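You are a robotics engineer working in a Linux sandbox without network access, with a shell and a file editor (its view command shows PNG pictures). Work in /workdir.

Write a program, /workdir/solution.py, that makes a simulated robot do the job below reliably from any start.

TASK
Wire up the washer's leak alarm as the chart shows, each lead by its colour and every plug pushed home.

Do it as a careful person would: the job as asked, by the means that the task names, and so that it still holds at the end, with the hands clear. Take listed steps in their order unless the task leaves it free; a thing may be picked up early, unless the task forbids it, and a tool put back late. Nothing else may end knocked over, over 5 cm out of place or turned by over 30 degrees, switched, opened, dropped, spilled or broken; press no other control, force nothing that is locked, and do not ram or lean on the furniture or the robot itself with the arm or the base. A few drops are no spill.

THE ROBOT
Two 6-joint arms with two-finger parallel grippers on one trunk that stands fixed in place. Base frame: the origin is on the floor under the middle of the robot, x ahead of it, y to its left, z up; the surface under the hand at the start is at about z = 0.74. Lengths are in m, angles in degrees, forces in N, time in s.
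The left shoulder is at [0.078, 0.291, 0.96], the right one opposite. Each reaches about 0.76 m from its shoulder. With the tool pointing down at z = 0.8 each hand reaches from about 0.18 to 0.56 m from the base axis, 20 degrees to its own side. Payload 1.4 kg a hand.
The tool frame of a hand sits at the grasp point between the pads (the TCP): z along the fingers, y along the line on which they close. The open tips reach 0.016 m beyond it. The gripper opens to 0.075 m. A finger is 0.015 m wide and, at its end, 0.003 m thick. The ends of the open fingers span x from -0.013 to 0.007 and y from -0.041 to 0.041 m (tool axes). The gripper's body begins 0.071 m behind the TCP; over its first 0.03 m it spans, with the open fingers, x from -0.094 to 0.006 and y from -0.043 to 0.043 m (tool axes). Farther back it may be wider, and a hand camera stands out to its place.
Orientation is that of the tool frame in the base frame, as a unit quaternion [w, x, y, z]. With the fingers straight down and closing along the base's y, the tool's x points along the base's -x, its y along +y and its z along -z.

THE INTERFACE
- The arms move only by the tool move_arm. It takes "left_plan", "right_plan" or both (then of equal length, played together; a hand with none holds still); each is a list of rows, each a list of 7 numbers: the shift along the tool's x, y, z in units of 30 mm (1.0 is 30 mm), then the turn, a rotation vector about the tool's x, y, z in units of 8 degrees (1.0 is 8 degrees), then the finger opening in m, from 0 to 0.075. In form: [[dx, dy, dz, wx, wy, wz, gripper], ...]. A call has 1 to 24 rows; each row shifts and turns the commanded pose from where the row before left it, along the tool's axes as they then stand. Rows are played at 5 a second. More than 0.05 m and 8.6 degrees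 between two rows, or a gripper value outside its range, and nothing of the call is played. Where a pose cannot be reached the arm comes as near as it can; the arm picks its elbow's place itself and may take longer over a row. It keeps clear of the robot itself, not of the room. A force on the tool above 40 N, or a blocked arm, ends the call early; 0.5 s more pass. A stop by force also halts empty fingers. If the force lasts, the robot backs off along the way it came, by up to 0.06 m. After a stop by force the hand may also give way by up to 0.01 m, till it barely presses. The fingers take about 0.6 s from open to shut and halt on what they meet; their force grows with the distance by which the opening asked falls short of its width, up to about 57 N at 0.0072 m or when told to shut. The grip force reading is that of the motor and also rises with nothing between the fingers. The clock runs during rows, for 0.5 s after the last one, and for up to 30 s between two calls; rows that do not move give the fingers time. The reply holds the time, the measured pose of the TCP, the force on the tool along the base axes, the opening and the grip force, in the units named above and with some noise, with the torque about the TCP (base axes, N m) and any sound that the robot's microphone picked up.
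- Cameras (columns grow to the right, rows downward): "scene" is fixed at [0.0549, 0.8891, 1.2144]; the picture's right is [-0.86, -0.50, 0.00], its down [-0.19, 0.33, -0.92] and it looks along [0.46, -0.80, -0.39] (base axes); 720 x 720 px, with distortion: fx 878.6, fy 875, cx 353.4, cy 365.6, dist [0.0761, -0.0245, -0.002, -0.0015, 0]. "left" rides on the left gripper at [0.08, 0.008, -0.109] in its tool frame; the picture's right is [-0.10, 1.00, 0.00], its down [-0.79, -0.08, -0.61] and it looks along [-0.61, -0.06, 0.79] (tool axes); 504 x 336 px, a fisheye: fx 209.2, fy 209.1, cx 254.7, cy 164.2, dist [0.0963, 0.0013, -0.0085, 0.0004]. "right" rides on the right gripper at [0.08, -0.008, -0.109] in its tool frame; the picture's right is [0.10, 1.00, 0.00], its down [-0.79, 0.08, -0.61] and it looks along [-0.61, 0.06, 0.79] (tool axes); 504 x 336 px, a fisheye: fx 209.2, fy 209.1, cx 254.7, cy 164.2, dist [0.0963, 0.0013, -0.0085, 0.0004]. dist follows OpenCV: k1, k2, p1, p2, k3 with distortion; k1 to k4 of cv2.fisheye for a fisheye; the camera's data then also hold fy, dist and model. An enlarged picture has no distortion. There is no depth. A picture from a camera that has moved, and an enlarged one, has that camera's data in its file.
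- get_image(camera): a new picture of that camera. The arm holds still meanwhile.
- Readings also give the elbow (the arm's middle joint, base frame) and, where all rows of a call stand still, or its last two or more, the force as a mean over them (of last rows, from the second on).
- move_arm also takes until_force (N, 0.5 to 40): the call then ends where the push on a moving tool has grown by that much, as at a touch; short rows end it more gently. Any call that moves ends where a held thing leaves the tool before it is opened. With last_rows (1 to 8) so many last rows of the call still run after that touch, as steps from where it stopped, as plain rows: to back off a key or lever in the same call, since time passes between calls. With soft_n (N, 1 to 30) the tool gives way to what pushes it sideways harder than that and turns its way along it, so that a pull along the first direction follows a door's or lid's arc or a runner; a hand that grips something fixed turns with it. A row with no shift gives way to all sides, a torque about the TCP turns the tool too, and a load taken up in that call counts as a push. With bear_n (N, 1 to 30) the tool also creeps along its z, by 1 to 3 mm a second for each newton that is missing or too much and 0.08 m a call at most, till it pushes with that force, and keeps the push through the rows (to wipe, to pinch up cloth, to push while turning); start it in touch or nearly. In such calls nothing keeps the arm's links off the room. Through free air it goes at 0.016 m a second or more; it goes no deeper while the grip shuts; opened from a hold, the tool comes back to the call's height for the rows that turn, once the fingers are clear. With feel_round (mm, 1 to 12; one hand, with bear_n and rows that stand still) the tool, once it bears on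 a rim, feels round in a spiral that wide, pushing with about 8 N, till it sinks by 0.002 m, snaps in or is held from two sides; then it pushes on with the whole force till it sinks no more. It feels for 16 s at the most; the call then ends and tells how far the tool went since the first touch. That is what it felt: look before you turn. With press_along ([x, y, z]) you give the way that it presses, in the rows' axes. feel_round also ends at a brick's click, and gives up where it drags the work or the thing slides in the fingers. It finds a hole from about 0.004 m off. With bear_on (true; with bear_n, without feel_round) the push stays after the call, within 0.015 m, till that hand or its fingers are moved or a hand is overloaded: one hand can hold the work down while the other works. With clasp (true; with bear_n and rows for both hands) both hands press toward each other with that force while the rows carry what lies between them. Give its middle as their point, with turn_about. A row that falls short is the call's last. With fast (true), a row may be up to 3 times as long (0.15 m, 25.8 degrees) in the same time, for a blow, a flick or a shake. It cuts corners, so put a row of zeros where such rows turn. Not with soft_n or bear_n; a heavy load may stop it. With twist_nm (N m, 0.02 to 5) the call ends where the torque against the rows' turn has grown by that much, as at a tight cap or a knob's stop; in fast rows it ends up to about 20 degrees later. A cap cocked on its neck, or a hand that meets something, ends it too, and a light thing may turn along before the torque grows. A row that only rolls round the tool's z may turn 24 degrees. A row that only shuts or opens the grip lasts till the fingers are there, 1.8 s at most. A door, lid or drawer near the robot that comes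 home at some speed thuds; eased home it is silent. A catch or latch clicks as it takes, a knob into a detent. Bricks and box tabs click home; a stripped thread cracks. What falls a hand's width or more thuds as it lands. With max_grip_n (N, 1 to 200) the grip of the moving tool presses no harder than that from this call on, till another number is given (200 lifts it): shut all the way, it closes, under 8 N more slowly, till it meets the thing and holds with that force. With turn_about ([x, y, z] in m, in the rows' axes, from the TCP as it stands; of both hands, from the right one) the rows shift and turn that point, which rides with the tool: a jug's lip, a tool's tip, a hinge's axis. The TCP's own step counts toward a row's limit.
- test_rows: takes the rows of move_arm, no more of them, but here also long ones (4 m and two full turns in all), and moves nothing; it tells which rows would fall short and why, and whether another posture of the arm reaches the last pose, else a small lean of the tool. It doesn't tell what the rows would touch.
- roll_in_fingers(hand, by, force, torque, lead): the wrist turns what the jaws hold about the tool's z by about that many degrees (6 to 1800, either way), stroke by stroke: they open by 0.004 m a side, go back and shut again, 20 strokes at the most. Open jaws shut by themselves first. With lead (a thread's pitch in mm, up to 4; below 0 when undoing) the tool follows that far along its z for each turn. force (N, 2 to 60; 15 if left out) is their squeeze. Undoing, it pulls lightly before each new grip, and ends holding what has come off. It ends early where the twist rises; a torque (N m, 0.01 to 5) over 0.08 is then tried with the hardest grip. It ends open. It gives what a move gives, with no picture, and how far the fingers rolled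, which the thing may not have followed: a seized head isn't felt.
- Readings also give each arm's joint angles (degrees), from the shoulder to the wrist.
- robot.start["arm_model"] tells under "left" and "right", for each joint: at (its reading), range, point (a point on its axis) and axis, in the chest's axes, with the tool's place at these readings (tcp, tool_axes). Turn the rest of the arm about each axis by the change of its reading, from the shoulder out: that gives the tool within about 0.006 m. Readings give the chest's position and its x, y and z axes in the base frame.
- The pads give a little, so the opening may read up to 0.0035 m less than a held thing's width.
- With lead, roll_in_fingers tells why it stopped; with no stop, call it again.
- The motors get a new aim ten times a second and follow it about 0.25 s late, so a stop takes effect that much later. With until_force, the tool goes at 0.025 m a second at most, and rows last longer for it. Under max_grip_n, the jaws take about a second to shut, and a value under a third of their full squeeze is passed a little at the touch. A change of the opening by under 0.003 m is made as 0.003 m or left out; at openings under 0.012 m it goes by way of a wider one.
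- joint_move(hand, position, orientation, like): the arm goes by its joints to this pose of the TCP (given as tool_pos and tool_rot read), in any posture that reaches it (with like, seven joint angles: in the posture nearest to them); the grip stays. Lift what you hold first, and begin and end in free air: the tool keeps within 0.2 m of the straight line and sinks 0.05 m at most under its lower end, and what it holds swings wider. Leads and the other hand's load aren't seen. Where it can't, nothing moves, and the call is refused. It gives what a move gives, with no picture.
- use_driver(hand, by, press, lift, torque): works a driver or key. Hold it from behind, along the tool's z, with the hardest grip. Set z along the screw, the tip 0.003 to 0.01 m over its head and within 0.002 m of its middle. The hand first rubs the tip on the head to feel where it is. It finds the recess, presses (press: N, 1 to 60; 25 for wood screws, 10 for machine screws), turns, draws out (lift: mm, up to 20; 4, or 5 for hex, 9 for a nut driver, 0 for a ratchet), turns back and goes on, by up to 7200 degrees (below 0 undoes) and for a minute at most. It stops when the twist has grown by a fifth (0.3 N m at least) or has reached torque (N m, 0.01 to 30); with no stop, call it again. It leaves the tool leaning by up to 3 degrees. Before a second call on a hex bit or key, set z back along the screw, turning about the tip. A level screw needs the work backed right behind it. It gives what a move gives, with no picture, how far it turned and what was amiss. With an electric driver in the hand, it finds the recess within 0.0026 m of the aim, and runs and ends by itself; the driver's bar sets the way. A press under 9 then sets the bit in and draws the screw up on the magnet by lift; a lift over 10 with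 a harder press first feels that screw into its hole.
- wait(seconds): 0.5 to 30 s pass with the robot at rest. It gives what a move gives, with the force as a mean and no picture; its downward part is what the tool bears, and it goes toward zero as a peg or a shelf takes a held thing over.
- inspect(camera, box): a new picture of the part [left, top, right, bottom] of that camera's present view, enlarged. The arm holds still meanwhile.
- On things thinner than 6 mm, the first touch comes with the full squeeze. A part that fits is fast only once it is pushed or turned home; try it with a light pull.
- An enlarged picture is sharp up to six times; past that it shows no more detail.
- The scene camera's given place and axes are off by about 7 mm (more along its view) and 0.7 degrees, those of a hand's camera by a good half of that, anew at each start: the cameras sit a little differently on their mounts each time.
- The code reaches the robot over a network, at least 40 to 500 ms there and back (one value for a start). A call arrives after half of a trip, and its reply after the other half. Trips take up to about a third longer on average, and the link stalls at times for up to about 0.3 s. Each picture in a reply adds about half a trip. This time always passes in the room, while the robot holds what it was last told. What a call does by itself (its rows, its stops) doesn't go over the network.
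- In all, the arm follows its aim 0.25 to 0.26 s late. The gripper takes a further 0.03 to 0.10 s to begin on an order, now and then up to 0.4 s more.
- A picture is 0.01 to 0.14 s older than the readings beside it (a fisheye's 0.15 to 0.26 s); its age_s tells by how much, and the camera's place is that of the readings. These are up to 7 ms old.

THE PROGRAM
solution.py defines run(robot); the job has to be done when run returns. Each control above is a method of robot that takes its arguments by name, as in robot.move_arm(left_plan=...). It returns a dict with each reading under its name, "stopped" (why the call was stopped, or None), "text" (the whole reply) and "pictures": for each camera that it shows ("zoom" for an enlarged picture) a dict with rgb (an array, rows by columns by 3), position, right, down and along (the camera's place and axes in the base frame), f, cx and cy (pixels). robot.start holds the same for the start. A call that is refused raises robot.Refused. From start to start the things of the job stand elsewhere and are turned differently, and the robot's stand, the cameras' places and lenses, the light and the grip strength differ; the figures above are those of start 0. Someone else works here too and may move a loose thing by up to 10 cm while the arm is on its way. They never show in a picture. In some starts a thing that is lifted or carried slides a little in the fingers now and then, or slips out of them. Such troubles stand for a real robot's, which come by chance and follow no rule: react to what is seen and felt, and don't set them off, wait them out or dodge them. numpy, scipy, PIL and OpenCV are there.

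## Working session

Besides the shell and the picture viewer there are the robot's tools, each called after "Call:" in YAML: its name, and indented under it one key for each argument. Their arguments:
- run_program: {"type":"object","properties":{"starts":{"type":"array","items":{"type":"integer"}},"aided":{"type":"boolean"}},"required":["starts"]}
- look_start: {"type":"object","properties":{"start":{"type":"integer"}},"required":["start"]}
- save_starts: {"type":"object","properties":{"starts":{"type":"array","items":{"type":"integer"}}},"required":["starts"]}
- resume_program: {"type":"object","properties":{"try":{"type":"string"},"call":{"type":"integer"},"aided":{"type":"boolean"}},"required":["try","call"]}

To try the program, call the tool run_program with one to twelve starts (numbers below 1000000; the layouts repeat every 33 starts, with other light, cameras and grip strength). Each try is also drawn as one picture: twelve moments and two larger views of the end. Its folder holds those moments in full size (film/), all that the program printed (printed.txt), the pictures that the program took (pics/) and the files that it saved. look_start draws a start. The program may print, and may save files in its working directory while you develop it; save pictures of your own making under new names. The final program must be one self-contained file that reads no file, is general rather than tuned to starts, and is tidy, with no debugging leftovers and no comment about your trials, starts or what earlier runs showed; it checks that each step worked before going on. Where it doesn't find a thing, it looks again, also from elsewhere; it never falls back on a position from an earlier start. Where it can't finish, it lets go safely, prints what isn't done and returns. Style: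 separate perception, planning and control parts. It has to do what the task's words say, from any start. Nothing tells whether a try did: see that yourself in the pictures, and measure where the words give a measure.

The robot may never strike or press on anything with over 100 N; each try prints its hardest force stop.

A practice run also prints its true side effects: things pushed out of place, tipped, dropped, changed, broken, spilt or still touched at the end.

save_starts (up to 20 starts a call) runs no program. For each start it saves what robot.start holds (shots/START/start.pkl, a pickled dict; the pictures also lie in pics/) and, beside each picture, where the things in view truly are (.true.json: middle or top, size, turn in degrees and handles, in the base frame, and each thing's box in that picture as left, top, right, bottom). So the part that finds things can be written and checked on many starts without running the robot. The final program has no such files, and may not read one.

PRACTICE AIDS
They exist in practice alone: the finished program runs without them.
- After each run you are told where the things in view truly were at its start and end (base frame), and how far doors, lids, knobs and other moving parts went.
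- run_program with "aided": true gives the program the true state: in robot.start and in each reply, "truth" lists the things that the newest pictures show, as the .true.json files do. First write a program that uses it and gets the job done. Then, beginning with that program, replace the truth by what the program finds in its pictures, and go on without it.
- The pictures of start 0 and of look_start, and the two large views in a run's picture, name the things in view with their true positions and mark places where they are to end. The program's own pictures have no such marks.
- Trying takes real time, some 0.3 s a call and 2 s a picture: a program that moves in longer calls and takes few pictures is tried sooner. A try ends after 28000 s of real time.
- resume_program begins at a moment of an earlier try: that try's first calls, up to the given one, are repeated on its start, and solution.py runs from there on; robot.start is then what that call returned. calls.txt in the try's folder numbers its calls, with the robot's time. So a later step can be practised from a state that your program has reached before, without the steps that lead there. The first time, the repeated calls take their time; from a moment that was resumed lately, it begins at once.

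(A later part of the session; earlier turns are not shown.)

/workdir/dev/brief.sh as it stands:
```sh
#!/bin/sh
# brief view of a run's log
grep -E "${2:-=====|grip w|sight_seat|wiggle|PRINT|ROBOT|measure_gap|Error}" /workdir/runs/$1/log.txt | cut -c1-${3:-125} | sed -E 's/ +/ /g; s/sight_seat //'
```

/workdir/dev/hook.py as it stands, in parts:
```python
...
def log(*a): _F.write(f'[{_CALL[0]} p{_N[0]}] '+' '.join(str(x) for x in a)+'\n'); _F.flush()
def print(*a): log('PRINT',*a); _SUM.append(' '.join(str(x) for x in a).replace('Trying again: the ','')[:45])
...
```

```bash
cd /workdir && cat src/d_table.py src/f_plan.py
```

```text
# ======================================================================================
# Perception: the leads on the table
# ======================================================================================

# A score of 0 marks a plug that is not seen itself, but is expected at the end of its cable.
Sighting = namedtuple("Sighting", "colour middle yaw score view")

# Round the middle of a lying plug: where its colour should show (weight above 0) and where not.
PLUG_PATTERN = [(1.0, patch(range(-10, 11, 4), (1, 4.5))), (-0.7, patch(range(-10, 11, 4), (10, 12))),
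                (-0.45, patch((23, 26), (1, 4))), (0.45, patch(range(-32, -19, 3), (0.7,))),
                (-0.5, patch((-30, -26, -22), (7, 9)))]
# The same in space, for a close and slanting view from either end.
PLUG_SHAPE = [(1.0, np.vstack([patch(range(-11, 12, 4), (4.5,)), patch((-11, 0, 11), (2,)) + 5.5 * MM * UP,
                               patch((-11, 11), (2,)) - 5 * MM * UP])),
              (-0.7, patch(range(-12, 13, 4), (10,))),
              (-0.4, np.vstack([patch((-19, 19), (5.5,)) + height * MM * UP for height in (-6.5, 6.5)])),
              (-0.2, patch((-15, 15), (2,)) + 9.5 * MM * UP)]


def disc(radius):
    return cv2.getStructuringElement(cv2.MORPH_ELLIPSE, (2 * radius + 1,) * 2)


def count_pieces(mask):
    return int((cv2.connectedComponentsWithStats(mask)[2][1:, cv2.CC_STAT_AREA] > 8).sum())


def hidden_parts(picture, solids):
    """A mask of what the hand itself and these solids cover in the picture."""
    mask = np.zeros(picture.rgb.shape[:2], np.uint8)
    half = picture.opening / MM / 2
    shapes = [picture.fingers((FINGER_CORNERS + [0, half, 0]) * [1, s, 1] * MM) for s in (1, -1)]
    shapes.append(Solid(picture.fingers, HAND_PARTS[0]).lattice(0.05))
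    shapes += [picture.pose.inv(np.maximum(solid.lattice(0.03), [-np.inf, -np.inf, TABLE_Z])) for solid in solids]
    for points in shapes:
        points = points[points[:, 2] > 0.01]
        if len(points) > 2:
            cv2.fillConvexPoly(mask, cv2.convexHull(picture.pixels(points).round().astype(np.int32)), 1)
    return cv2.dilate(mask, np.ones((7, 7), np.uint8))


class TopView:
    """A picture of the table round a point, straightened to a view from above at one pixel per mm."""

    def __init__(self, picture, centre, half, solids):
        self.picture, self.origin = picture, centre[:2] - half
        steps = np.arange(0, 2 * half, MM)
        grid = np.stack(np.broadcast_arrays(self.origin[0] + steps[None], self.origin[1] + steps[:, None],
                                            TABLE_Z + 6 * MM), -1)
        uv = picture.pixels(picture.pose.inv(grid))
        self.shown = (picture.inside(uv, 1) & (sample(hidden_parts(picture, solids), uv) == 0)).astype(np.float32)
        self.rgb = sample(picture.balanced, uv)
        other = (self.shown * (table_likeness(self.rgb) < 0.5)).astype(np.uint8)
        bulky = cv2.dilate(cv2.erode(other, disc(19), borderValue=0), disc(27))
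        self.shown *= 1 - cv2.morphologyEx(bulky, cv2.MORPH_CLOSE, disc(30))
        self.maps = {colour: likeness(self.rgb, colour) * self.shown for colour in COLOURS}
        coloured = np.max([self.maps[colour] for colour in COLOURS if colour != "black"], 0)
        self.maps["black"] *= 1 - cv2.dilate(coloured, disc(2))  # the blurred rim of a coloured lead looks grey
        self.bare = table_likeness(self.rgb) * self.shown

    def at(self, image, points):
        uv = (points[..., :2] - self.origin) / MM
        inside = ((uv >= 0) & (uv <= len(image) - 1)).all(-1)
        return sample(image, uv.reshape(-1, uv.shape[-2], 2)).reshape(inside.shape) * inside

    def plugs(self, colour):
        """The plugs of this colour that lie in view."""
        own = self.maps[colour]
        blobs, found = cv2.GaussianBlur(own, (0, 0), 4.5), []
        yaws = np.radians(np.arange(0, 360, 4.0))
        turns = np.array([rot(UP * yaw) for yaw in yaws])
        shifts = patch(range(-9, 10, 2), np.arange(-3, 3.1, 1.5), False)
        for _ in range(12):
            _, peak, _, place = cv2.minMaxLoc(blobs)
            if peak < 0.55:
                break
            cv2.circle(blobs, place, 13, 0.0, -1)
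            spot = np.r_[self.origin + np.array(place) * MM, TABLE_Z + BODY_RADIUS * MM]
            scores = sum(weight * self.at(own, spot + (shifts[:, None] + points) @ turns.transpose(0, 2, 1)[:, None])
                         .mean(-1) for weight, points in PLUG_PATTERN)
            scores = cv2.blur(np.r_[scores[-1:], scores, scores[:1]], (1, 3))[1:-1]
            turn, shift = np.unravel_index(scores.argmax(), scores.shape)
            middle = spot + turns[turn] @ shifts[shift]
            around = middle + patch(range(-24, 25, 6), (11, 16, 21)) @ turns[turn].T
            sides = self.at(self.bare, around).reshape(-1, 2).mean(0)
            if scores.max() > 0.8 and (sides.min() > 0.25 if colour == "black" else sides.mean() > 0.3):
                found.append(Sighting(colour, middle, yaws[turn], float(scores.max()), self))
        return distinct(found)

    def cable_near(self, colour, point, yaw):
        """The point and direction of the cable that runs closest to an expected one; None if there is none."""
        ridge = cv2.GaussianBlur(self.maps[colour], (0, 0), 1.2)
        offsets, turns = np.meshgrid(np.arange(-25, 25.1, 0.5) * MM, np.radians(np.arange(-36, 37, 3.0)))
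        middles = point + offsets[..., None] * heading(yaw + np.pi / 2)
        lines = middles[:, :, None] + heading(yaw + turns)[:, :, None] * np.arange(-12, 13, 3)[:, None] * MM
        scores = self.at(ridge, lines).mean(-1) - 10 * np.abs(offsets) - 0.2 * np.abs(turns)
        best = np.unravel_index(scores.argmax(), scores.shape)
        return (middles[best], yaw + turns[best]) if scores.max() > 0.25 else None

    def clutter(self, colour, point, yaw, radius, raised):
        """How much (0 to 1) of the fingers' room round a plug or cable is taken; raised leads may hang in the air."""
        along = np.arange(-2 * radius, 8.5, 2)
        beside, over = patch(along, np.arange(radius + 3.5, 17.1, 1.5)), patch(along, (radius / 4, radius * 3 / 4))
        frame, eye = Pose(rot(UP * yaw), point), self.picture.pose.p

        def share(room, height, colours):
            room = frame(room - [0.4 * height, 0, 0])
            room = room + (room - eye) * height / (eye[2] - point[2] - height)
            apart = np.abs(frame.inv(room)[:, 1]) > (BODY_RADIUS + 6 if height else radius + 4.5) * MM
            return sum((self.at(self.maps[each], room) * (apart | (each != colour))).mean() for each in colours)

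        taken = [share(room, height, raised if height else COLOURS) * (1 - 10 * height)
                 for room in (beside, over) for height in np.array([0, 10, 20, 30]) * MM]
        return float(max(taken) + 0.1 * (1 - self.at(self.shown, frame(beside)).mean()))

    def overlaps(self):
        """Pairs of colours whose first lead crosses over the second, so that it alone is seen unbroken there."""
        masks = {colour: (self.maps[colour] > 0.5).astype(np.uint8) for colour in COLOURS}
        found = set()
        for pair in combinations(COLOURS, 2):
            touching = np.bitwise_and(*(cv2.dilate(masks[colour], disc(3)) for colour in pair))
            count, places = cv2.connectedComponents(cv2.dilate(touching, disc(6)))
            for place in range(1, count):
                pieces = [count_pieces(masks[colour] * (places == place)) for colour in pair]
                if min(pieces) == 1 < max(pieces):
                    found.add(pair if pieces[0] == 1 else pair[::-1])
        return found

    def trace(self, colour, point, yaw, length):
        """Follows a cable from a point in the direction yaw, also across short gaps; returns points 5 mm apart."""
        ridge, points, blind = cv2.GaussianBlur(self.maps[colour], (0, 0), 1.6), [point], 0
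        bends = np.linspace(-0.5, 0.5, 21)
        while len(points) * 5 * MM < length and blind < 5:
            rays = heading(yaw + bends)[:, None] * np.array([4, 7, 10, 13, 16])[:, None] * MM
            scores = self.at(ridge, points[-1] + rays) @ [0.3, 0.25, 0.2, 0.15, 0.1] - 0.3 * bends**2
            blind = blind + 1 if scores.max() < 0.2 else 0
            yaw += bends[scores.argmax()]
            points.append(points[-1] + 5 * MM * heading(yaw))
        return np.array(points[:len(points) - blind])

    def far_end(self, colour, seat):
        """Where the cable of a plug in this seat is last seen; its other plug should be there. Or None."""
        eye, hanging = self.picture.pose.p, seat([-0.065, 0, -0.004])
        start = eye + (hanging - eye) * (eye[2] - TABLE_Z - BODY_RADIUS * MM) / (eye[2] - hanging[2])
        start = self.cable_near(colour, start, yaw_of(-seat.R[:, 0]))
        cable = self.trace(colour, *start, CABLE_LENGTH - 0.01) if start else []
        if len(cable) < 40:
            return None
        yaw = yaw_of(cable[-1] - cable[-4])
        return Sighting(colour, cable[-1] + 0.02 * heading(yaw), yaw, 0.0, self)


def cable_of(plug):
    """Points along a sighted plug's cable, as far as its view shows it."""
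    return plug.view.trace(plug.colour, plug.middle - 0.02 * heading(plug.yaw), plug.yaw + np.pi, 0.23)


def best_traced(plug, sightings):
    """Of the sightings of this plug, one that also shows much of its cable."""
    same = [each for each in sightings if each.colour == plug.colour
            and np.linalg.norm(each.middle - plug.middle) < 0.025 and abs(wrap(each.yaw - plug.yaw)) < 0.5]
    return max([plug] + same, key=lambda each: min(len(cable_of(each)), 30) + 10 * each.score)


def distinct(sightings):
    """Of sightings of the same plug, the best."""
    kept = []
    for sighting in sorted(sightings, key=lambda s: -s.score):
        if all(s.colour != sighting.colour or
               Solid(Pose(rot(UP * s.yaw), s.middle), [(-30, -8, -9), (20, 8, 9)]).distance(sighting.middle) > 0
               for s in kept):
            kept.append(sighting)
    return kept


def plug_near(picture, colour, point, yaw, solids):
    """The middle and heading of the plug that lies about so in a close picture; None if there is none."""
    shown = 1 - hidden_parts(picture, solids).astype(np.float32)
    gloss = disc(round(3 * MM * picture.focal[0] / np.linalg.norm(point - picture.pose.p)))
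    own = cv2.morphologyEx(likeness(picture.balanced, colour), cv2.MORPH_CLOSE, gloss) * shown
    shifts = patch(np.arange(-30, 31, 2), np.arange(-30, 31, 1.5), False) @ rot(UP * yaw).T
    middles, turns = np.r_[point[:2], TABLE_Z + BODY_RADIUS * MM] + shifts, np.radians(np.arange(-40, 41, 5))
    scores = -6 * np.linalg.norm(shifts, axis=1) - 0.15 * np.abs(turns)[:, None]
    for (k, turn), (weight, points) in product(enumerate(turns), PLUG_SHAPE):
        uv = picture.pixels(picture.pose.inv(middles[:, None] + points @ rot(UP * (yaw + turn)).T))
        inside = picture.inside(uv)
        seen = np.maximum((sample(shown, uv) * inside).sum(1), 0.7 * len(points))
        scores[k] += weight * (sample(own, uv) * inside).sum(1) / seen
    turn, place = np.unravel_index(scores.argmax(), scores.shape)
    if scores.max() < 0.35:
        return None
    guess = Pose(rot(UP * (yaw + turns[turn])), middles[place]) @ Pose(p=[BODY_LENGTH / 2 * MM, 0, 0])
    plug = measure_plug(picture, colour, guess)
    return plug([-BODY_LENGTH / 2 * MM, 0, 0]), yaw_of(plug.R[:, 0])


def measure_plug(picture, colour, guess):
    """The pose (base frame) of a plug that lies about level; its size tells its height if all of it is seen."""
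    for height_doubt, least in ((2.5 * MM, 0.8), (0.8 * MM, 0.45)):
        def prior(plug):
            plug = picture.pose @ plug
            return [(plug([-BODY_LENGTH / 2 * MM, 0, 0])[2] - guess.p[2]) / height_doubt, plug.R[2, 0] / 0.07]

        fit = fit_plug(picture, colour, picture.pose.inv @ guess, prior)
        if fit.seen > least:
            return picture.pose @ fit.pose
    return guess


def measure_gap(picture, colour, seat):
    """How far a plug stands out of its socket (seat: its pose at home, in the camera); endless if there is none."""
    def prior(plug):
        plug = seat.inv @ plug
        return np.r_[plug([4 * MM, 0, 0])[1:] / (0.4 * MM), plug.R[1:, 0] / 0.04]

    fits = [fit_plug(picture, colour, seat @ Pose(p=[-gap, 0, 0]), prior, reaches=(2.5, 1.0, 0.6))
            for gap in np.arange(0, PIN_LENGTH[colour], 4.0) * MM]
    best = max(fits, key=lambda fit: fit.seen + fit.rear)
    body = sample(picture.balanced, picture.pixels(best.pose(patch(range(-24, -11, 3), (1, 4))))[None])
    if likeness(body, colour).mean() < 0.5 or best.seen < 0.25:
        return np.inf
    return float(-(seat.inv @ best.pose).p[0])


# ======================================================================================
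# Planning: where to look, what to take and which way to go
# ======================================================================================

OPEN = 0.024  # the fingers' opening round a plug
HOVER = 0.045
GRIP_TILTS = np.radians([30, 36])
GRIP_SETBACK = 12.0 * MM  # of the fingertips from a plug's middle, so that the fingers stay off the housings
HARDEST_PUSH = 25.0
EASY_STRETCH = 0.47
PLUG_WIDTHS = (0.0108, 0.0141)  # what the opening reads with a plug in the fingers
CABLE_WIDTHS = (0.0005, 0.0048)
SOCKET_SURROUNDINGS = np.array([(0, y, z) for y in (-0.12, 0.12) for z in (-0.02, 0.04)])

# Where to pinch a lead: a point, the direction towards the plug's pin, and how far behind the plug's middle it is.
Handle = namedtuple("Handle", "point yaw behind")
Grasp = namedtuple("Grasp", "hand handle yaw tilt")


def hand_points(opening, holding):
    """Points of the hand (finger frame) that must keep clear of things."""
    levels = FINGER_CORNERS.reshape(-1, 4, 3) + [0, opening / MM / 2, 0]
    finger = np.linspace(levels[:-1], levels[1:], 4).reshape(-1, 3) * MM
    parts = [finger, finger * [1, -1, 1]] + [Solid(Pose(), part).lattice(0.025) for part in HAND_PARTS]
    if holding:
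        parts.append(held_pose(-2.5 * MM, 15.5 * MM, GRIP_TILTS[0])(patch(range(-30, 15, 11), (5,))))
    return np.vstack(parts)


EMPTY_HAND, FULL_HAND = hand_points(OPEN, False), hand_points(2 * BODY_RADIUS * MM, True)


def pinch_pose(point, yaw, tilt, setback=GRIP_SETBACK):
    """The fingers astride a point, their lowest corner a plug's radius below it and set back from it."""
    axes = tool_axes(yaw, tilt)
    return Pose(axes, point - setback * heading(yaw) - BODY_RADIUS * MM * UP - axes @ FINGER_TIP)


def grasp_pose(grasp):
    return pinch_pose(grasp.handle.point, grasp.yaw, grasp.tilt, 2 * MM if grasp.handle.behind else GRIP_SETBACK)


def lying_hold(fingers, middle):
    """The pose, between fingers that stand on the table, of a plug that lies with its middle about there."""
    x, _, z = fingers.inv([*middle[:2], fingers(FINGER_TIP)[2] + BODY_RADIUS * MM])
    return held_pose(x, z, np.arcsin(-fingers.R[2, 0]))
< truncated lines 271-280 >
...n seat @ Pose(p=[-standoff - PIN_LENGTH[hold.colour] * MM, *offset]) @ hold.pose.inv


def stretch(hand, points, yaws, tilt):
    """Roughly how far the wrist is from the shoulder in many grasps at once; endless where the arm cannot be so."""
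    wrist = points - (0.22 * np.sin(tilt) - 0.02) * heading(yaws) + (0.22 * np.cos(tilt) + 0.03) * UP
    away = wrist - hand.chain.points[1]
    distance = np.linalg.norm(away, axis=-1)
    possible = (distance > 0.17) & (distance < 0.525) & (np.abs(wrap(yaws - yaw_of(away))) < np.radians(85))
    return np.where(possible, distance, np.inf)


class Scene:
    """What is known of the work place."""

    def __init__(self, calibration):
        self.calibration, self.hands = calibration, calibration.hands
        self.chart, self.wiring = None, {}
        self.plugged = {}  # for each socket with a plug in it: whether that is known to be home
        self.views = []  # of the table, the newest first
        self.overlaps = set()  # pairs of colours whose first lead was seen on top of the second
        self.snags = []  # points at which taking a lead went wrong or did not help
        self.missed_places = []  # to which a plug was brought in vain

    @property
    def board(self):
        return self.calibration.board

    def seat(self, socket, board=None):
        """The pose of a plug that is home in this socket."""
        return (board or self.board) @ Pose(p=[0, SOCKETS[socket].y * MM, 0])

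    def sockets(self, colour, filled=False):
        return [socket for socket in self.wiring[colour] if (socket in self.plugged) == filled]

    def span(self, colour):
        """Where along the board a lead's two sockets are."""
        return np.sort([SOCKETS[socket].y for socket in self.wiring[colour]]) * MM

    def pens(self, other, colour, points):
        """Whether the other lead, once plugged in, fences in these points and this one is too short to go round it."""
        (low, high), (x, y, _) = self.span(other), self.board.inv(points).T
        apart = abs((low + high) / 2 - self.span(colour).mean()) > 0.78 * CABLE_LENGTH
        return apart & (y > low - 0.01) & (y < high + 0.01) & (x > -0.15)

    def penned(self, colour, points):
        return sum(self.pens(other, colour, points) for other in self.wiring if not self.sockets(other))

    def behind_board(self, point):
        x, y, _ = self.board.inv(point) / MM
        (_, right, _), (back, left, _) = BOARD_PARTS[0]
        return x > back and right - 10 < y < left + 10

    def solids(self):
        board = self.board
        solids = [Solid(board, part) for part in BOARD_PARTS]
        solids += [Solid(self.seat(socket, board), [(-40, -7, -7), (0, 7, 7)]) for socket in self.plugged]
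        return solids + ([Solid(self.chart, CHART_SOLID)] if self.chart else [])

    def clearance(self, poses, body=EMPTY_HAND):
        points = np.vstack([pose(body) for pose in poses])
        return min(solid.distance(points).min() for solid in self.solids())

    def bareness(self, points):
        """How bare the table was at these points when they were last seen (0 where never)."""
        bare = np.zeros(points.shape[:-1])
        for view in self.views[::-1]:
            bare = np.where(view.at(view.shown, points) > 0.99, view.at(view.bare, points), bare)
        return bare

    def clutter(self, view, colour, handle):
        raised = [each for each in self.wiring if self.sockets(each, True)]
        return view.clutter(colour, handle.point, handle.yaw, 3.0 if handle.behind else BODY_RADIUS, raised)

    def trouble(self, plug, handle):
        """How ill-suited a place on a plug's lead is for the fingers."""
        snags = sum(np.linalg.norm(point - handle.point) < 0.025 for point in self.snags)
        penned = self.penned(plug.colour, handle.point)
        return self.clutter(plug.view, plug.colour, handle) + 0.04 * snags + 0.15 * penned

    def viewpoints(self, point, distances, elevations, yaw=0.0, hands=None):
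        """Hands and joint readings that show a point below the fingers, the best first."""
        hands = hands or sorted(self.hands, key=lambda hand: np.linalg.norm(hand.chain.shoulder - point))
        for elevation in np.radians(elevations):
            for hand in hands:
                for distance in distances:
                    axes = tool_axes(yaw, np.radians(77) - elevation)
                    eye = point - distance * (np.cos(elevation) * heading(yaw) - np.sin(elevation) * UP)
                    pose = Pose(axes, eye - axes @ hand.fingers.inv.p)
                    q = hand.posture(pose, 0.1, 48) if eye[0] > 0.16 else None
                    if q is not None and self.clearance([pose]) > 0.025:
                        yield hand, q

    def route(self, hand, q_from, q_to, holding=False):
        """Joint readings to pass through on a free way; a held lead stays low and goes round the board."""
        start, goal, board = hand.pose(q_from), hand.pose(q_to), self.board
        body = FULL_HAND if holding else EMPTY_HAND
        needed = min(0.025, self.clearance([start, goal], body) - 2 * MM)
        a, b = board.inv([start.p, goal.p])
        ways = [[]]
        if holding:
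            side = max(a[1], 0.36) if a[1] > 0 else min(a[1], -0.435)
            if a[0] > -0.05:
                ways = [board([(min(b[0], -0.1), a[1], a[2])])] + ways
            ways += [board([(a[0] + dx, side, a[2] + dz), (min(b[0], -0.1), side, a[2] + dz)])
                     for dz in (0, 0.03, 0.06) for dx in (0, -0.05)]
        ways += [[(p[0] - back, p[1], max(p[2], TABLE_Z + height)) for p in (start.p, goal.p)]
                 for height in (0.11, 0.16, 0.22) for back in (0, 0.05, 0.1)]
        for way in ways:
            lengths = np.cumsum(np.linalg.norm(np.diff([start.p, *way, goal.p], axis=0), axis=1)) + 1e-9
            blends = [q_from + share * (q_to - q_from) for share in lengths[:-1] / lengths[-1]]
            stops = [hand.solve(Pose(hand.pose(q).R, p), q) for q, p in zip(blends, way)] + [q_to]
            if any(q is None for q in stops):
                continue
            poses = [hand.pose(q) for pair in zip([q_from] + stops, stops) for q in hand.line(*pair, 0.02)]
            if self.clearance(poses, body) >= needed:
                return stops
        return None

    def can_grasp(self, grasp):
        pose = grasp_pose(grasp)
        for each in (pose.shifted(HOVER * UP), pose.shifted(0.008 * (heading(grasp.yaw) - UP)), pose):
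            q = grasp.hand.posture(each, 0.12, 27)
            if q is None:
                return False
        way = [pose.shifted(share * HOVER * UP) for share in (0, 0.5, 1)]
        return grasp.hand.trunk_gap(q) > 7 * MM and self.clearance(way) > 5 * MM

    def can_push(self, hand, socket, tilt):
        seat = self.seat(socket)
        middle = seat([-BODY_LENGTH / 2 * MM, 0, 0])
        q = hand.posture(pinch_pose(middle, yaw_of(seat.R[:, 0]), tilt), 0.3, 55)
        return q is not None and hand.chain.allows(q + hand.strain(q, middle, HARDEST_PUSH * seat.R[:, 0]), 0.1)

    def crossing(self, plug, plugs, socket):
        """How much a lead's ends would have to cross each other if this plug went first, and to this socket."""
        others = [other for other in self.sockets(plug.colour) if other != socket]
        if not others:
            return 0.0
        mate = next((other for other in plugs if other is not plug), plug)
        own, mate = self.board.inv([plug.middle, mate.middle])[:, 1]
        here, there = SOCKETS[socket].y * MM, SOCKETS[others[0]].y * MM
        return 0.7 * ramp((here - mate) * np.sign(there - here), -0.02, 0.08) + 0.3 * ((mate - own) * (mate - here) < 0)

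    def plan_connection(self, plugs, most_trouble):
        """The best way to take one of these plugs to a socket: a grasp and the socket; or None."""
        options = []
        for plug in plugs:
            handle = body_of(plug)
            trouble = self.trouble(plug, handle)
            for socket in self.sockets(plug.colour) if trouble <= most_trouble and plug.score else ():
                place = self.seat(socket).p
                cost = 3 * trouble + self.crossing(plug, plugs, socket) + np.linalg.norm(place - plug.middle)
                options += [(cost + 2 * (tilt - GRIP_TILTS[0]) + abs(place[1] - hand.chain.shoulder[1]),
                             Grasp(hand, handle, plug.yaw, tilt), socket)
                            for hand in self.hands for tilt in GRIP_TILTS]
        for _, grasp, socket in sorted(options, key=lambda option: option[0]):
            if self.can_grasp(grasp) and self.can_push(grasp.hand, socket, grasp.tilt):
                return grasp, socket
        return None

    def slack(self, colour, points, behind=0.0):
        """Whether a lead's other end, if plugged in, lets a handle go to these points without a tug."""
        distances = [np.linalg.norm(points - self.seat(socket)([-0.05, 0, 0]), axis=1)
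                     for socket in self.sockets(colour, True)]
        return np.max([np.zeros(len(points))] + distances, 0) < max(CABLE_LENGTH - behind - 0.1, 0.01)

    def on_table(self, points, margin=0.0):
        """Whether these points are within the part of the table that is used for laying leads down."""
        y = self.board.inv(points)[:, 1]
        return (points[:, 0] > 0.31 - margin / 3) & (y > -0.501 - margin) & (y < 0.461 + margin)

    def resting_places(self, colour):
        """Points on the table to which a plug of this colour can be brought."""
        places = self.board(np.array([(x, y, -SOCKET_HEIGHT + BODY_RADIUS) for x in range(-220, 121, 20)
                                      for y in range(-500, 501, 20) if x < -75 or not -430 < y < 350]) * MM)
        return places[self.on_table(places) & self.slack(colour, places)]

    def plan_shift(self, plugs):
        """How to bring one of these plugs to a better place: a grasp, where it ends, and that place; or None."""
        options, possible = [option for plug in plugs for option in self.shifts_of(plug, plugs)], {}
        for _, grasp, end, turn, place in sorted(options, key=lambda option: option[0]):
            if id(grasp) not in possible:
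                possible[id(grasp)] = self.can_grasp(grasp)
            final = grasp._replace(handle=grasp.handle._replace(point=end), yaw=grasp.yaw + turn)
            if possible[id(grasp)] and self.can_grasp(final):
                return grasp, final, place
        return None

    def shifts_of(self, plug, plugs):
        """Promising moves of a plug: their cost, the grasp, where that ends and how turned, and the plug's place."""
        places = self.resting_places(plug.colour)
        places = places[np.linalg.norm(places - plug.middle, axis=1) > 0.035]
        goals = [(hand, self.seat(socket).p) for hand, socket in product(self.hands, self.sockets(plug.colour))
                 if self.can_push(hand, socket, GRIP_TILTS[0])]
        crowding = 1 - self.bareness(places[:, None] + patch(range(-30, 31, 5), range(3, 39, 5))).mean(1)
        in_vain = sum(np.linalg.norm(places - place, axis=1) < 0.04 for place in self.missed_places)
        drawback = (8 * crowding + 0.3 * in_vain + self.penned(plug.colour, places)
                    + 0.3 * awkwardness(places, plug.yaw, self.hands, goals) - 5 * self.behind_board(plug.middle))
        for handle in handles_of(plug, plugs):
            base = drawback + 8 * self.trouble(plug, handle) + 1.5 * handle.behind
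            grasps = list(self.grasps_of(handle))
            for ends, turns, yaws in outcomes(handle, plug, places):
                cost = (base + 1.5 * np.linalg.norm(ends - handle.point, axis=1) + 0.05 * np.abs(turns)
                        + 0.15 * np.abs(wrap(yaws)) + awkwardness(places, yaws, self.hands, goals))
                allowed = self.on_table(ends, 0.03) & self.slack(plug.colour, ends, handle.behind)
                for grasp, effort in grasps:
                    easy = stretch(grasp.hand, ends, grasp.yaw + turns, grasp.tilt) < EASY_STRETCH
                    ranked = np.argsort(np.where(allowed & easy, cost, np.inf))[:np.sum(allowed & easy)]
                    for k in ranked[:25:4]:
                        yield cost[k] + effort, grasp, ends[k], turns[k], places[k]

    def grasps_of(self, handle):
        """Ways to pinch a handle, each with what it costs. A cable may also run slantwise between the fingers."""
        slants = (0.0, -0.35, 0.35, -0.7, 0.7) if handle.behind else (0.0,)
        for hand, slant, about, tilt in product(self.hands, slants, (0.0, np.pi), np.radians([15, 30, 37])):
            yaw = handle.yaw + slant + about
            needed = stretch(hand, handle.point, yaw, tilt)
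            if needed < np.inf:
                effort = 0.7 * abs(slant) + 0.03 * about + 0.3 * tilt + 25 * max(needed - EASY_STRETCH, 0)
                yield Grasp(hand, handle, yaw, tilt), effort


def awkwardness(places, yaws, hands, goals):
    """How far plugs at these places are from being easily taken, by one of the goals' hands, to its socket."""
    beyond = {hand: stretch(hand, places, yaws, GRIP_TILTS[0]) > 0.48 for hand in hands}
    ways = [np.linalg.norm(places - goal, axis=1) + 0.8 * beyond[hand] for hand, goal in goals]
    return np.min(ways + [np.full(len(places), 9.0)], 0) + 0.8 * np.all(list(beyond.values()), 0)


def body_of(plug):
    return Handle(plug.middle, plug.yaw, 0.0)


def cable_handles(plug):
    cable = cable_of(plug)
    return [Handle(cable[k], yaw_of(cable[k - 2] - cable[k + 2]), 0.02 + 5 * MM * k)
            for k in range(4, len(cable) - 2, 2)]


def handles_of(plug, plugs):
    """The places where this plug's lead may be pinched, also those that are only found from its other end."""
    handles = [body_of(plug)] * bool(plug.score) + cable_handles(plug)
    farther = [Handle(point, yaw + np.pi, CABLE_LENGTH + 0.04 - behind)
               for mate in plugs if mate is not plug for point, yaw, behind in cable_handles(mate)]
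    known = max([handle.behind for handle in handles], default=0.0)
    return handles + [handle for handle in farther if known < handle.behind < 0.26]


def outcomes(handle, plug, places):
    """Ways to bring a plug to each of these places: where the handle goes, its turn, and the plug's heading there.

    A plug follows a handle close behind it rigidly, and trails after one that is farther off.
    """
    if handle.behind < 0.065:
        for turn in np.radians(np.arange(-60, 61, 30) if handle.behind else np.arange(-150, 151, 30)):
            turns = np.full(len(places), turn)
            yield places + rot(UP * turn) @ (handle.point - plug.middle), turns, plug.yaw + turns
    else:
        trailing = yaw_of(plug.middle - places)
        pulled = np.linalg.norm(places - plug.middle, axis=1)
        yaws = trailing + wrap(plug.yaw - trailing) * np.exp(-pulled / 0.08)
        yield places - handle.behind * heading(trailing), np.clip(wrap(trailing - handle.yaw), -1.2, 1.2), yaws
```

View /workdir/view/a.png

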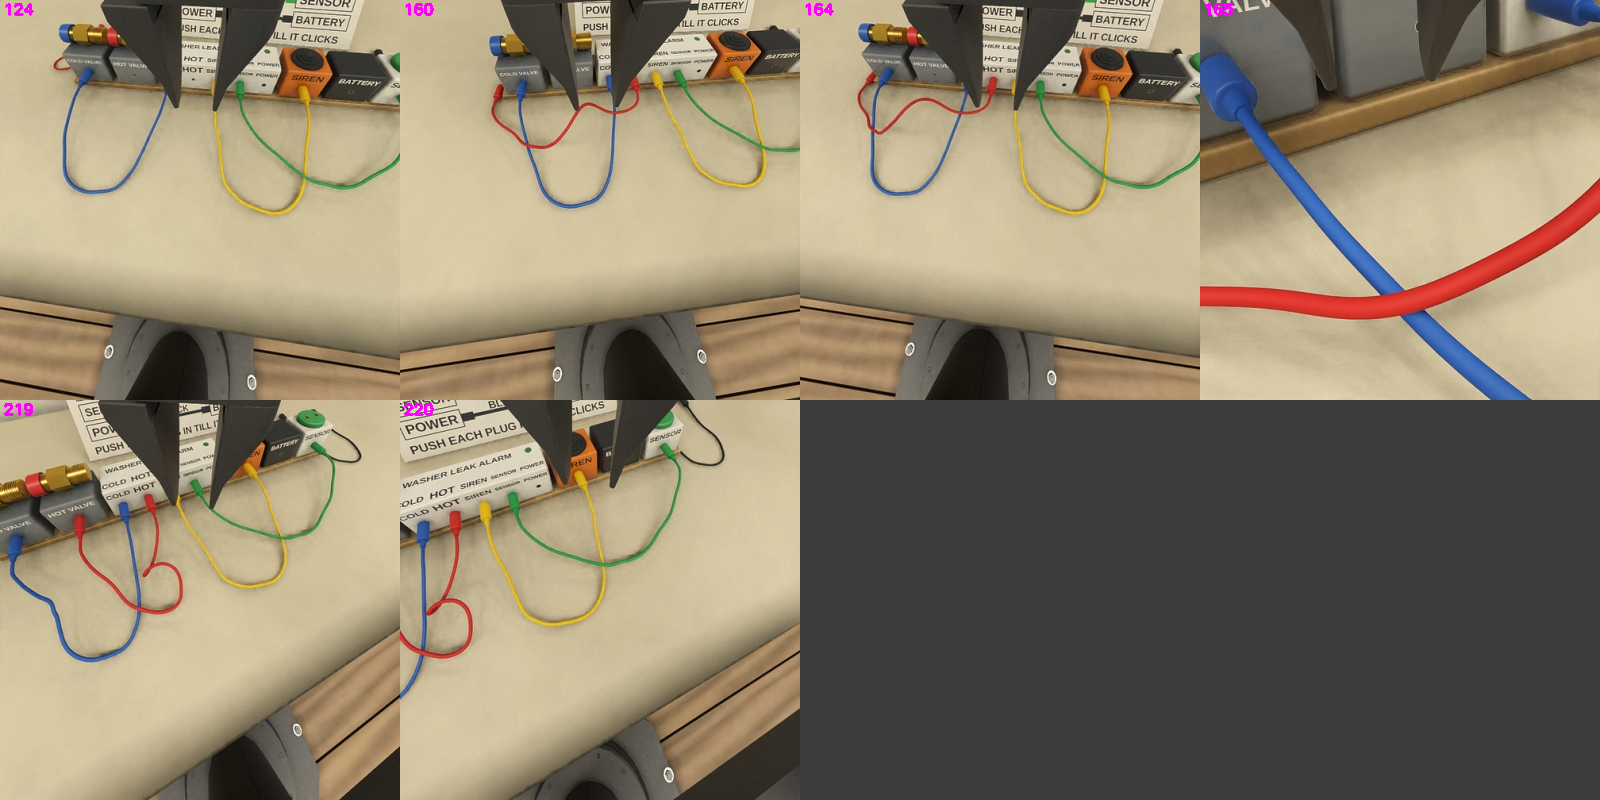

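```bash
cd /workdir && cat > dev/t60.py <<'E'
import glob,re,collections
rows=[]
for f in sorted(glob.glob('/workdir/runs/04[0-9]_*/log.txt')+glob.glob('/workdir/runs/05*_*/log.txt')):
    for l in open(f):
        if ' survey ' in l:
            for m in re.finditer(r'(\w\w\w) (-?[\d.]+),(-?[\d.]+) (-?\d+) s([\d.]+) c([\d.]+)',l):
                rows.append((f.split('/')[3],l.split(']')[0],m[1],float(m[2]),float(m[3]),float(m[5]),float(m[6])))
print(len(rows))
near=[r for r in rows if r[3]<0.29]
by=collections.defaultdict(list)
for r in near: by[r[0],r[2]].append(r)
for k,v in by.items(): print(k,len(v),'x %.3f-%.3f'%(min(r[3] for r in v),max(r[3] for r in v)),'y %.2f..%.2f'%(min(r[4] for r in v),max(r[4] for r in v)),'s %.2f-%.2f'%(min(r[5] for r in v),max(r[5] for r in v)))
import numpy as np
for c in ('bla','red','blu','gre','yel'):
    s=np.array([r[5] for r in rows if r[2]==c and r[3]>0.23]); print(c,len(s),np.histogram(s,[0.8,0.9,1.0,1.1,1.2,1.3,1.5])[0])
E
python dev/t60.py; cat src/a_base.py | sed -n 1,60p; cat src/b_model.py
```

```text
2417
('045_start26', 'bla') 1 x 0.191-0.191 y 0.22..0.22 s 0.83-0.83
('048_start28', 'bla') 2 x 0.202-0.203 y -0.34..-0.34 s 1.25-1.25
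('049_start33', 'bla') 1 x 0.201-0.201 y -0.07..-0.07 s 0.83-0.83
('052_start1002', 'bla') 1 x 0.194-0.194 y -0.01..-0.01 s 0.85-0.85
('052_start1003', 'bla') 1 x 0.203-0.203 y 0.04..0.04 s 0.87-0.87
('053_start1013', 'bla') 19 x 0.176-0.202 y -0.41..0.14 s 0.80-1.07
('053_start1023', 'yel') 1 x 0.240-0.240 y -0.07..-0.07 s 0.84-0.84
bla 465 [ 17  31  44  44  88 241]
red 371 [ 21  14  18   8   7 303]
blu 380 [  0  12   8   4  15 341]
gre 853 [ 23  25  11  31  21 742]
yel 323 [  4   1   4  13  10 291]
"""Wires up the washer's leak alarm: every lead goes into its two sockets and is pushed home."""
import re
from collections import Counter, namedtuple
from contextlib import suppress
from itertools import combinations, product

import cv2
import numpy as np
from scipy.optimize import least_squares, linear_sum_assignment
from scipy.spatial.transform import Rotation

MM = 0.001
UP = np.array([0.0, 0.0, 1.0])

# ======================================================================================
# Geometry
# ======================================================================================


def unit(v):
    return v / np.linalg.norm(v, axis=-1, keepdims=True)


def rot(vector):
    return cv2.Rodrigues(np.asarray(vector, float))[0]


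def rotvec(matrix):
    return Rotation.from_matrix(matrix).as_rotvec()


def heading(yaw):
    return np.stack([np.cos(yaw), np.sin(yaw), np.zeros_like(yaw)], -1)


def yaw_of(vector):
    return np.arctan2(vector[..., 1], vector[..., 0])


def wrap(angle):
    return (angle + np.pi) % (2 * np.pi) - np.pi


def patch(xs, ys, mirrored=True):
    """Points (m) on a small grid given in mm, on both sides of the x axis if mirrored."""
    return np.array([(x, s * y, 0) for x in xs for y in ys for s in ((1, -1) if mirrored else (1,))]) * MM


class Pose:
    """A rigid frame: axes R (as columns) and origin p."""

    def __init__(self, R=None, p=None):
        self.R = np.eye(3) if R is None else np.array(R, float)
        self.p = np.zeros(3) if p is None else np.array(p, float)

    def __matmul__(self, other):
        return Pose(self.R @ other.R, self.R @ other.p + self.p)

    def __call__(self, points):
        return np.asarray(points) @ self.R.T + self.p
# ======================================================================================
# What the things look like (sizes in mm)
# ======================================================================================
# Board frame: x into the front faces, y to the left along the row, z up; the origin is
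# the controller's middle socket.

Socket = namedtuple("Socket", "y bore label text_z text_height face ink letters")
SOCKETS = {
    "cold valve": Socket(223.7, 2.23, "COLDVALVE", 22.9, 6.6, 110, 200, [
        (-26.3, 6.1), (-19.3, 6.6), (-12.6, 5.0), (-6.6, 5.9), (2.3, 5.9), (8.2, 6.1), (14.6, 5.0), (19.7, 6.0),
        (26.1, 5.4)]),
    "hot valve": Socket(143.1, 2.23, "HOTVALVE", 22.9, 7.6, 110, 200, [
        (-26.2, 6.5), (-18.2, 7.5), (-10.7, 6.4), (-1.0, 6.9), (5.8, 7.1), (13.1, 5.6), (19.0, 7.0), (26.3, 6.1)]),
    "controller cold": Socket(80.0, 2.23, "COLD", 22.9, 8.6, 205, 60, [
        (-13.2, 7.9), (-4.2, 8.5), (4.7, 6.3), (12.7, 7.6)]),
    "controller hot": Socket(40.0, 2.23, "HOT", 22.9, 11.2, 205, 60, [
        (-11.6, 9.4), (0.5, 11.2), (11.8, 9.5)]),
    "controller siren": Socket(0.0, 2.23, "SIREN", 22.9, 7.9, 205, 60, [
        (-14.2, 6.8), (-8.7, 1.6), (-2.8, 7.2), (5.2, 6.5), (13.0, 6.8)]),
    "controller sensor": Socket(-40.0, 2.23, "SENSOR", 22.9, 5.9, 205, 60, [
        (-15.2, 5.0), (-9.5, 4.7), (-3.7, 5.0), (2.1, 5.0), (8.1, 5.8), (14.5, 5.2)]),
    "controller power": Socket(-80.0, 3.20, "POWER", 22.9, 6.4, 205, 60, [
        (-14.4, 5.2), (-7.8, 6.3), (-0.1, 8.6), (7.6, 5.2), (13.9, 5.5)]),
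    "siren": Socket(-143.5, 2.23, "SIREN", 22.9, 11.2, 135, 60, [
        (-19.6, 9.6), (-11.8, 2.3), (-3.5, 10.1), (7.7, 9.1), (18.7, 9.5)]),
    "battery": Socket(-221.9, 3.20, "BATTERY", 22.9, 9.2, 62, 200, [
        (-25.5, 8.1), (-16.2, 8.7), (-8.4, 7.9), (-0.3, 7.9), (8.1, 7.6), (17.2, 8.3), (25.8, 8.1)]),
    "sensor": Socket(-300.5, 2.23, "SENSOR", 22.9, 9.9, 215, 60, [
        (-25.9, 8.4), (-16.1, 8.0), (-6.1, 8.4), (3.8, 8.4), (14.3, 9.9), (25.3, 8.8)]),
}

# Plug frame: x along the pin, the origin in the middle of the body's front.
BODY_RADIUS, BODY_LENGTH = 6.9, 27.0
PLUG_PROFILE = [(0.0, 6.1), (-0.7, 6.9), (-25.6, 6.9), (-26.6, 6.5), (-27.0, 5.6)]
RELIEF_PROFILE = [(-27.0, 4.1), (-36.0, 2.7)]
PIN_LENGTH = {"blue": 14.0, "red": 14.0, "yellow": 14.0, "green": 14.0, "black": 10.0}
COLOURS = list(PIN_LENGTH)
CABLE_LENGTH = 0.37  # in m

# Finger frame (the tool's axes): the outer edge of a finger's back as (thickness, z), the corners of a
# finger as (x, distance from its pad, z), and the other parts of the hand as boxes.
FINGER_BACK = 6.0
FINGER_TIP = np.array([4.0, 0.0, 20.7]) * MM  # in m: the point that meets the table
FINGER_EDGE = [(2.75, 14.0), (7.5, -10.5), (12.5, -21.0)]
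FINGER_CORNERS = np.array([(x, y, z) for front, thickness, z in [(-8, 2.8, 20.7), (-33, 8, -12), (-48, 16, -29),
                                                                 (-94, 30, -50), (-94, 30, -71)]
                           for x in (FINGER_BACK, front) for y in (0, thickness)])
HAND_PARTS = np.array([
    [(-94, -72, -105), (8, 72, -58)],  # slides
    [(-78, -34, -230), (-8, 34, -105)],  # wrist
    [(58, -28, -135), (104, 28, -95)],  # camera
], float)
FINGER_SHIFT = np.array([1.0, -0.6, -10.0])  # of this frame from the one that the arm reports

TABLE_Z = 0.74
SOCKET_HEIGHT = 38.0
BOARD_PARTS = np.array([
    [(-11, -354, -38), (72, 279, -25)],  # base plate
    [(0, -334, -26), (62, 257, 36)],  # housings
    [(10, 105, 35), (52, 270, 70)],  # valve bodies
    [(6, -170, 35), (56, -117, 50)],  # horn
    [(6, -327, 35), (56, -274, 46)],  # probe
], float)

# Chart frame: x into the sheet, y to its left, z up along it; the origin is in the middle of its lower edge.
CHART_LEAN = np.radians(26.8)
CHART_SOLID = [(-25, -225, 0), (100, 225, 310)]
CHART_ROWS = 55.5 + 39.7 * np.arange(5)
LINK_ENDS = (83.0, -64.0)
CHART_COLUMNS = [(143.7, 86.0), (-133.7, 103.0)]  # the controller's and the devices': middle, widest word
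WORD_HEIGHT = 18.0
```

```bash
cd /workdir && for r in 053_start1019 053_start1017 053_start1016; do echo "## $r"; dev/brief.sh $r '=====|PRINT|ROBOT|Error|measure_gap (inf|[1-9])' 170; done
```

```text
## 053_start1019
[24 p11] connect ===== blue -> controller cold left [0.389 0.198] yaw -28 tilt 30 behind 0.000
[72 p28] connect ===== blue -> cold valve left [0.435 0.279] yaw 0 tilt 30 behind 0.000
[116 p45] connect ===== yellow -> controller siren left [ 0.362 -0.049] yaw -20 tilt 30 behind 0.000
[168 p64] connect ===== yellow -> siren right [ 0.34 -0.136] yaw -60 tilt 30 behind 0.000
[220 p85] connect ===== black -> controller power right [ 0.419 -0.248] yaw 20 tilt 30 behind 0.000
[271 p102] connect ===== black -> battery right [ 0.406 -0.237] yaw -52 tilt 30 behind 0.000
[312 p119] connect ===== green -> controller sensor left [0.37 0.127] yaw 20 tilt 30 behind 0.000
[359 p136] shift ===== green right [0.41 0.028] yaw 16 tilt 15 behind 0.000 TO [ 0.321 -0.158] yaw 16 plug [ 0.32 -0.16]
[376 p139] connect ===== green -> sensor right [ 0.351 -0.137] yaw -52 tilt 30 behind 0.000
[431 p160] shift ===== red left [0.556 0.432] yaw -54 tilt 37 behind 0.120 TO [0.344 0.505] yaw -21 plug [0.46 0.46]
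[447 p163] connect ===== red -> controller hot left [0.452 0.497] yaw 24 tilt 30 behind 0.000
[518 p190] connect ===== red -> hot valve left [0.431 0.353] yaw 4 tilt 36 behind 0.000
[543 p199] PRINT Trying again: the hot valve socket could not be seen
[549 p200] measure_gap inf
[551 p201] measure_gap inf
[553 p202] measure_gap inf
[555 p203] connect ===== red -> hot valve left [0.413 0.248] yaw 0 tilt 30 behind 0.000
[632 p236] PRINT All leads are plugged in as the chart shows.
## 053_start1017
[24 p11] connect ===== yellow -> controller siren left [ 0.396 -0.102] yaw 12 tilt 30 behind 0.000
[87 p34] connect ===== yellow -> siren right [ 0.405 -0.179] yaw -48 tilt 30 behind 0.000
[136 p55] connect ===== blue -> cold valve left [0.346 0.208] yaw 4 tilt 30 behind 0.000
[179 p71] connect ===== blue -> controller cold left [0.354 0.115] yaw -36 tilt 30 behind 0.000
[237 p93] shift ===== green left [0.313 0.06 ] yaw 5 tilt 15 behind 0.060 TO [ 0.34 -0.01] yaw 5 plug [ 0.4 -0. ]
[255 p97] connect ===== green -> sensor right [0.408 0.005] yaw 16 tilt 30 behind 0.000
[308 p116] shift ===== green right [ 0.325 -0.094] yaw 64 tilt 15 behind 0.040 TO [ 0.362 -0.026] yaw 4 plug [ 0.4 -0.02]
[326 p119] connect ===== green -> controller sensor left [ 0.4 -0.007] yaw 44 tilt 30 behind 0.000
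[371 p136] connect ===== red -> controller hot left [0.514 0.458] yaw -12 tilt 30 behind 0.000
[416 p153] shift ===== red left [0.411 0.3 ] yaw 30 tilt 37 behind 0.040 TO [0.357 0.218] yaw -0 plug [0.4 0.22]
[433 p156] connect ===== red -> hot valve left [0.39 0.236] yaw 36 tilt 30 behind 0.000
[477 p174] connect ===== black -> controller power right [ 0.623 -0.335] yaw 0 tilt 30 behind 0.000
[529 p193] connect ===== black -> battery right [ 0.418 -0.282] yaw -52 tilt 30 behind 0.000
[581 p220] ROBOT move_arm stopped in row 9 (right hand): the arm was blocked; the commanded pose is now the measured []
[591 p225] measure_gap 4.1
[591 p225] push_again ===== black battery
[593 p226] measure_gap 4.1
[603 p231] PRINT Trying again: the black plug came out of the battery socket
[617 p236] shift ===== black right [ 0.435 -0.173] yaw -17 tilt 30 behind 0.040 TO [ 0.358 -0.234] yaw -47 plug [ 0.39 -0.26]
[625 p238] PRINT Trying again: the fingers did not get a clean hold
[638 p243] shift ===== black right [ 0.406 -0.158] yaw -17 tilt 15 behind 0.070 TO [ 0.343 -0.109] yaw -28 plug [ 0.41 -0.14]
[657 p247] connect ===== black -> battery right [ 0.395 -0.145] yaw -20 tilt 30 behind 0.000
[758 p289] PRINT All leads are plugged in as the chart shows.
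## 053_start1016
[24 p11] connect ===== blue -> cold valve left [0.343 0.118] yaw 0 tilt 30 behind 0.000
[67 p28] connect ===== blue -> controller cold left [0.347 0.036] yaw -64 tilt 30 behind 0.000
[128 p50] connect ===== yellow -> controller siren left [ 0.402 -0.076] yaw 4 tilt 30 behind 0.000
[173 p65] connect ===== yellow -> siren right [ 0.414 -0.164] yaw -40 tilt 30 behind 0.000
[219 p81] connect ===== green -> sensor right [ 0.42 -0.034] yaw 0 tilt 30 behind 0.000
[261 p98] connect ===== green -> controller sensor left [0.424 0.012] yaw 44 tilt 30 behind 0.000
[299 p113] connect ===== red -> controller hot left [0.575 0.457] yaw -24 tilt 30 behind 0.000
[346 p130] shift ===== red left [0.418 0.298] yaw 28 tilt 37 behind 0.000 TO [0.394 0.216] yaw -2 plug [0.39 0.22]
[362 p133] connect ===== red -> hot valve left [0.391 0.228] yaw 32 tilt 30 behind 0.000
[415 p157] connect ===== black -> controller power right [ 0.629 -0.44 ] yaw -16 tilt 30 behind 0.000
[465 p174] ROBOT move_arm stopped in row 8 (right hand): the held thing left the tool; the commanded pose is now the []
[466 p175] PRINT Trying again: the black plug is no longer properly held
[471 p176] measure_gap inf
[473 p177] measure_gap inf
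[475 p178] measure_gap inf
[483 p182] shift ===== black left [ 0.384 -0.159] yaw -71 tilt 30 behind 0.040 TO [ 0.31 -0.166] yaw -71 plug [ 0.32 -0.2 ]
[504 p186] connect ===== black -> controller power right [ 0.44 -0.05] yaw 24 tilt 30 behind 0.000
[559 p206] shift ===== black left [ 0.324 -0.204] yaw -100 tilt 37 behind 0.000 TO [ 0.401 -0.123] yaw -10 plug [ 0.4 -0.12]
[582 p210] connect ===== black -> battery right [ 0.403 -0.123] yaw -56 tilt 30 behind 0.000
[659 p240] PRINT All leads are plugged in as the chart shows.
```

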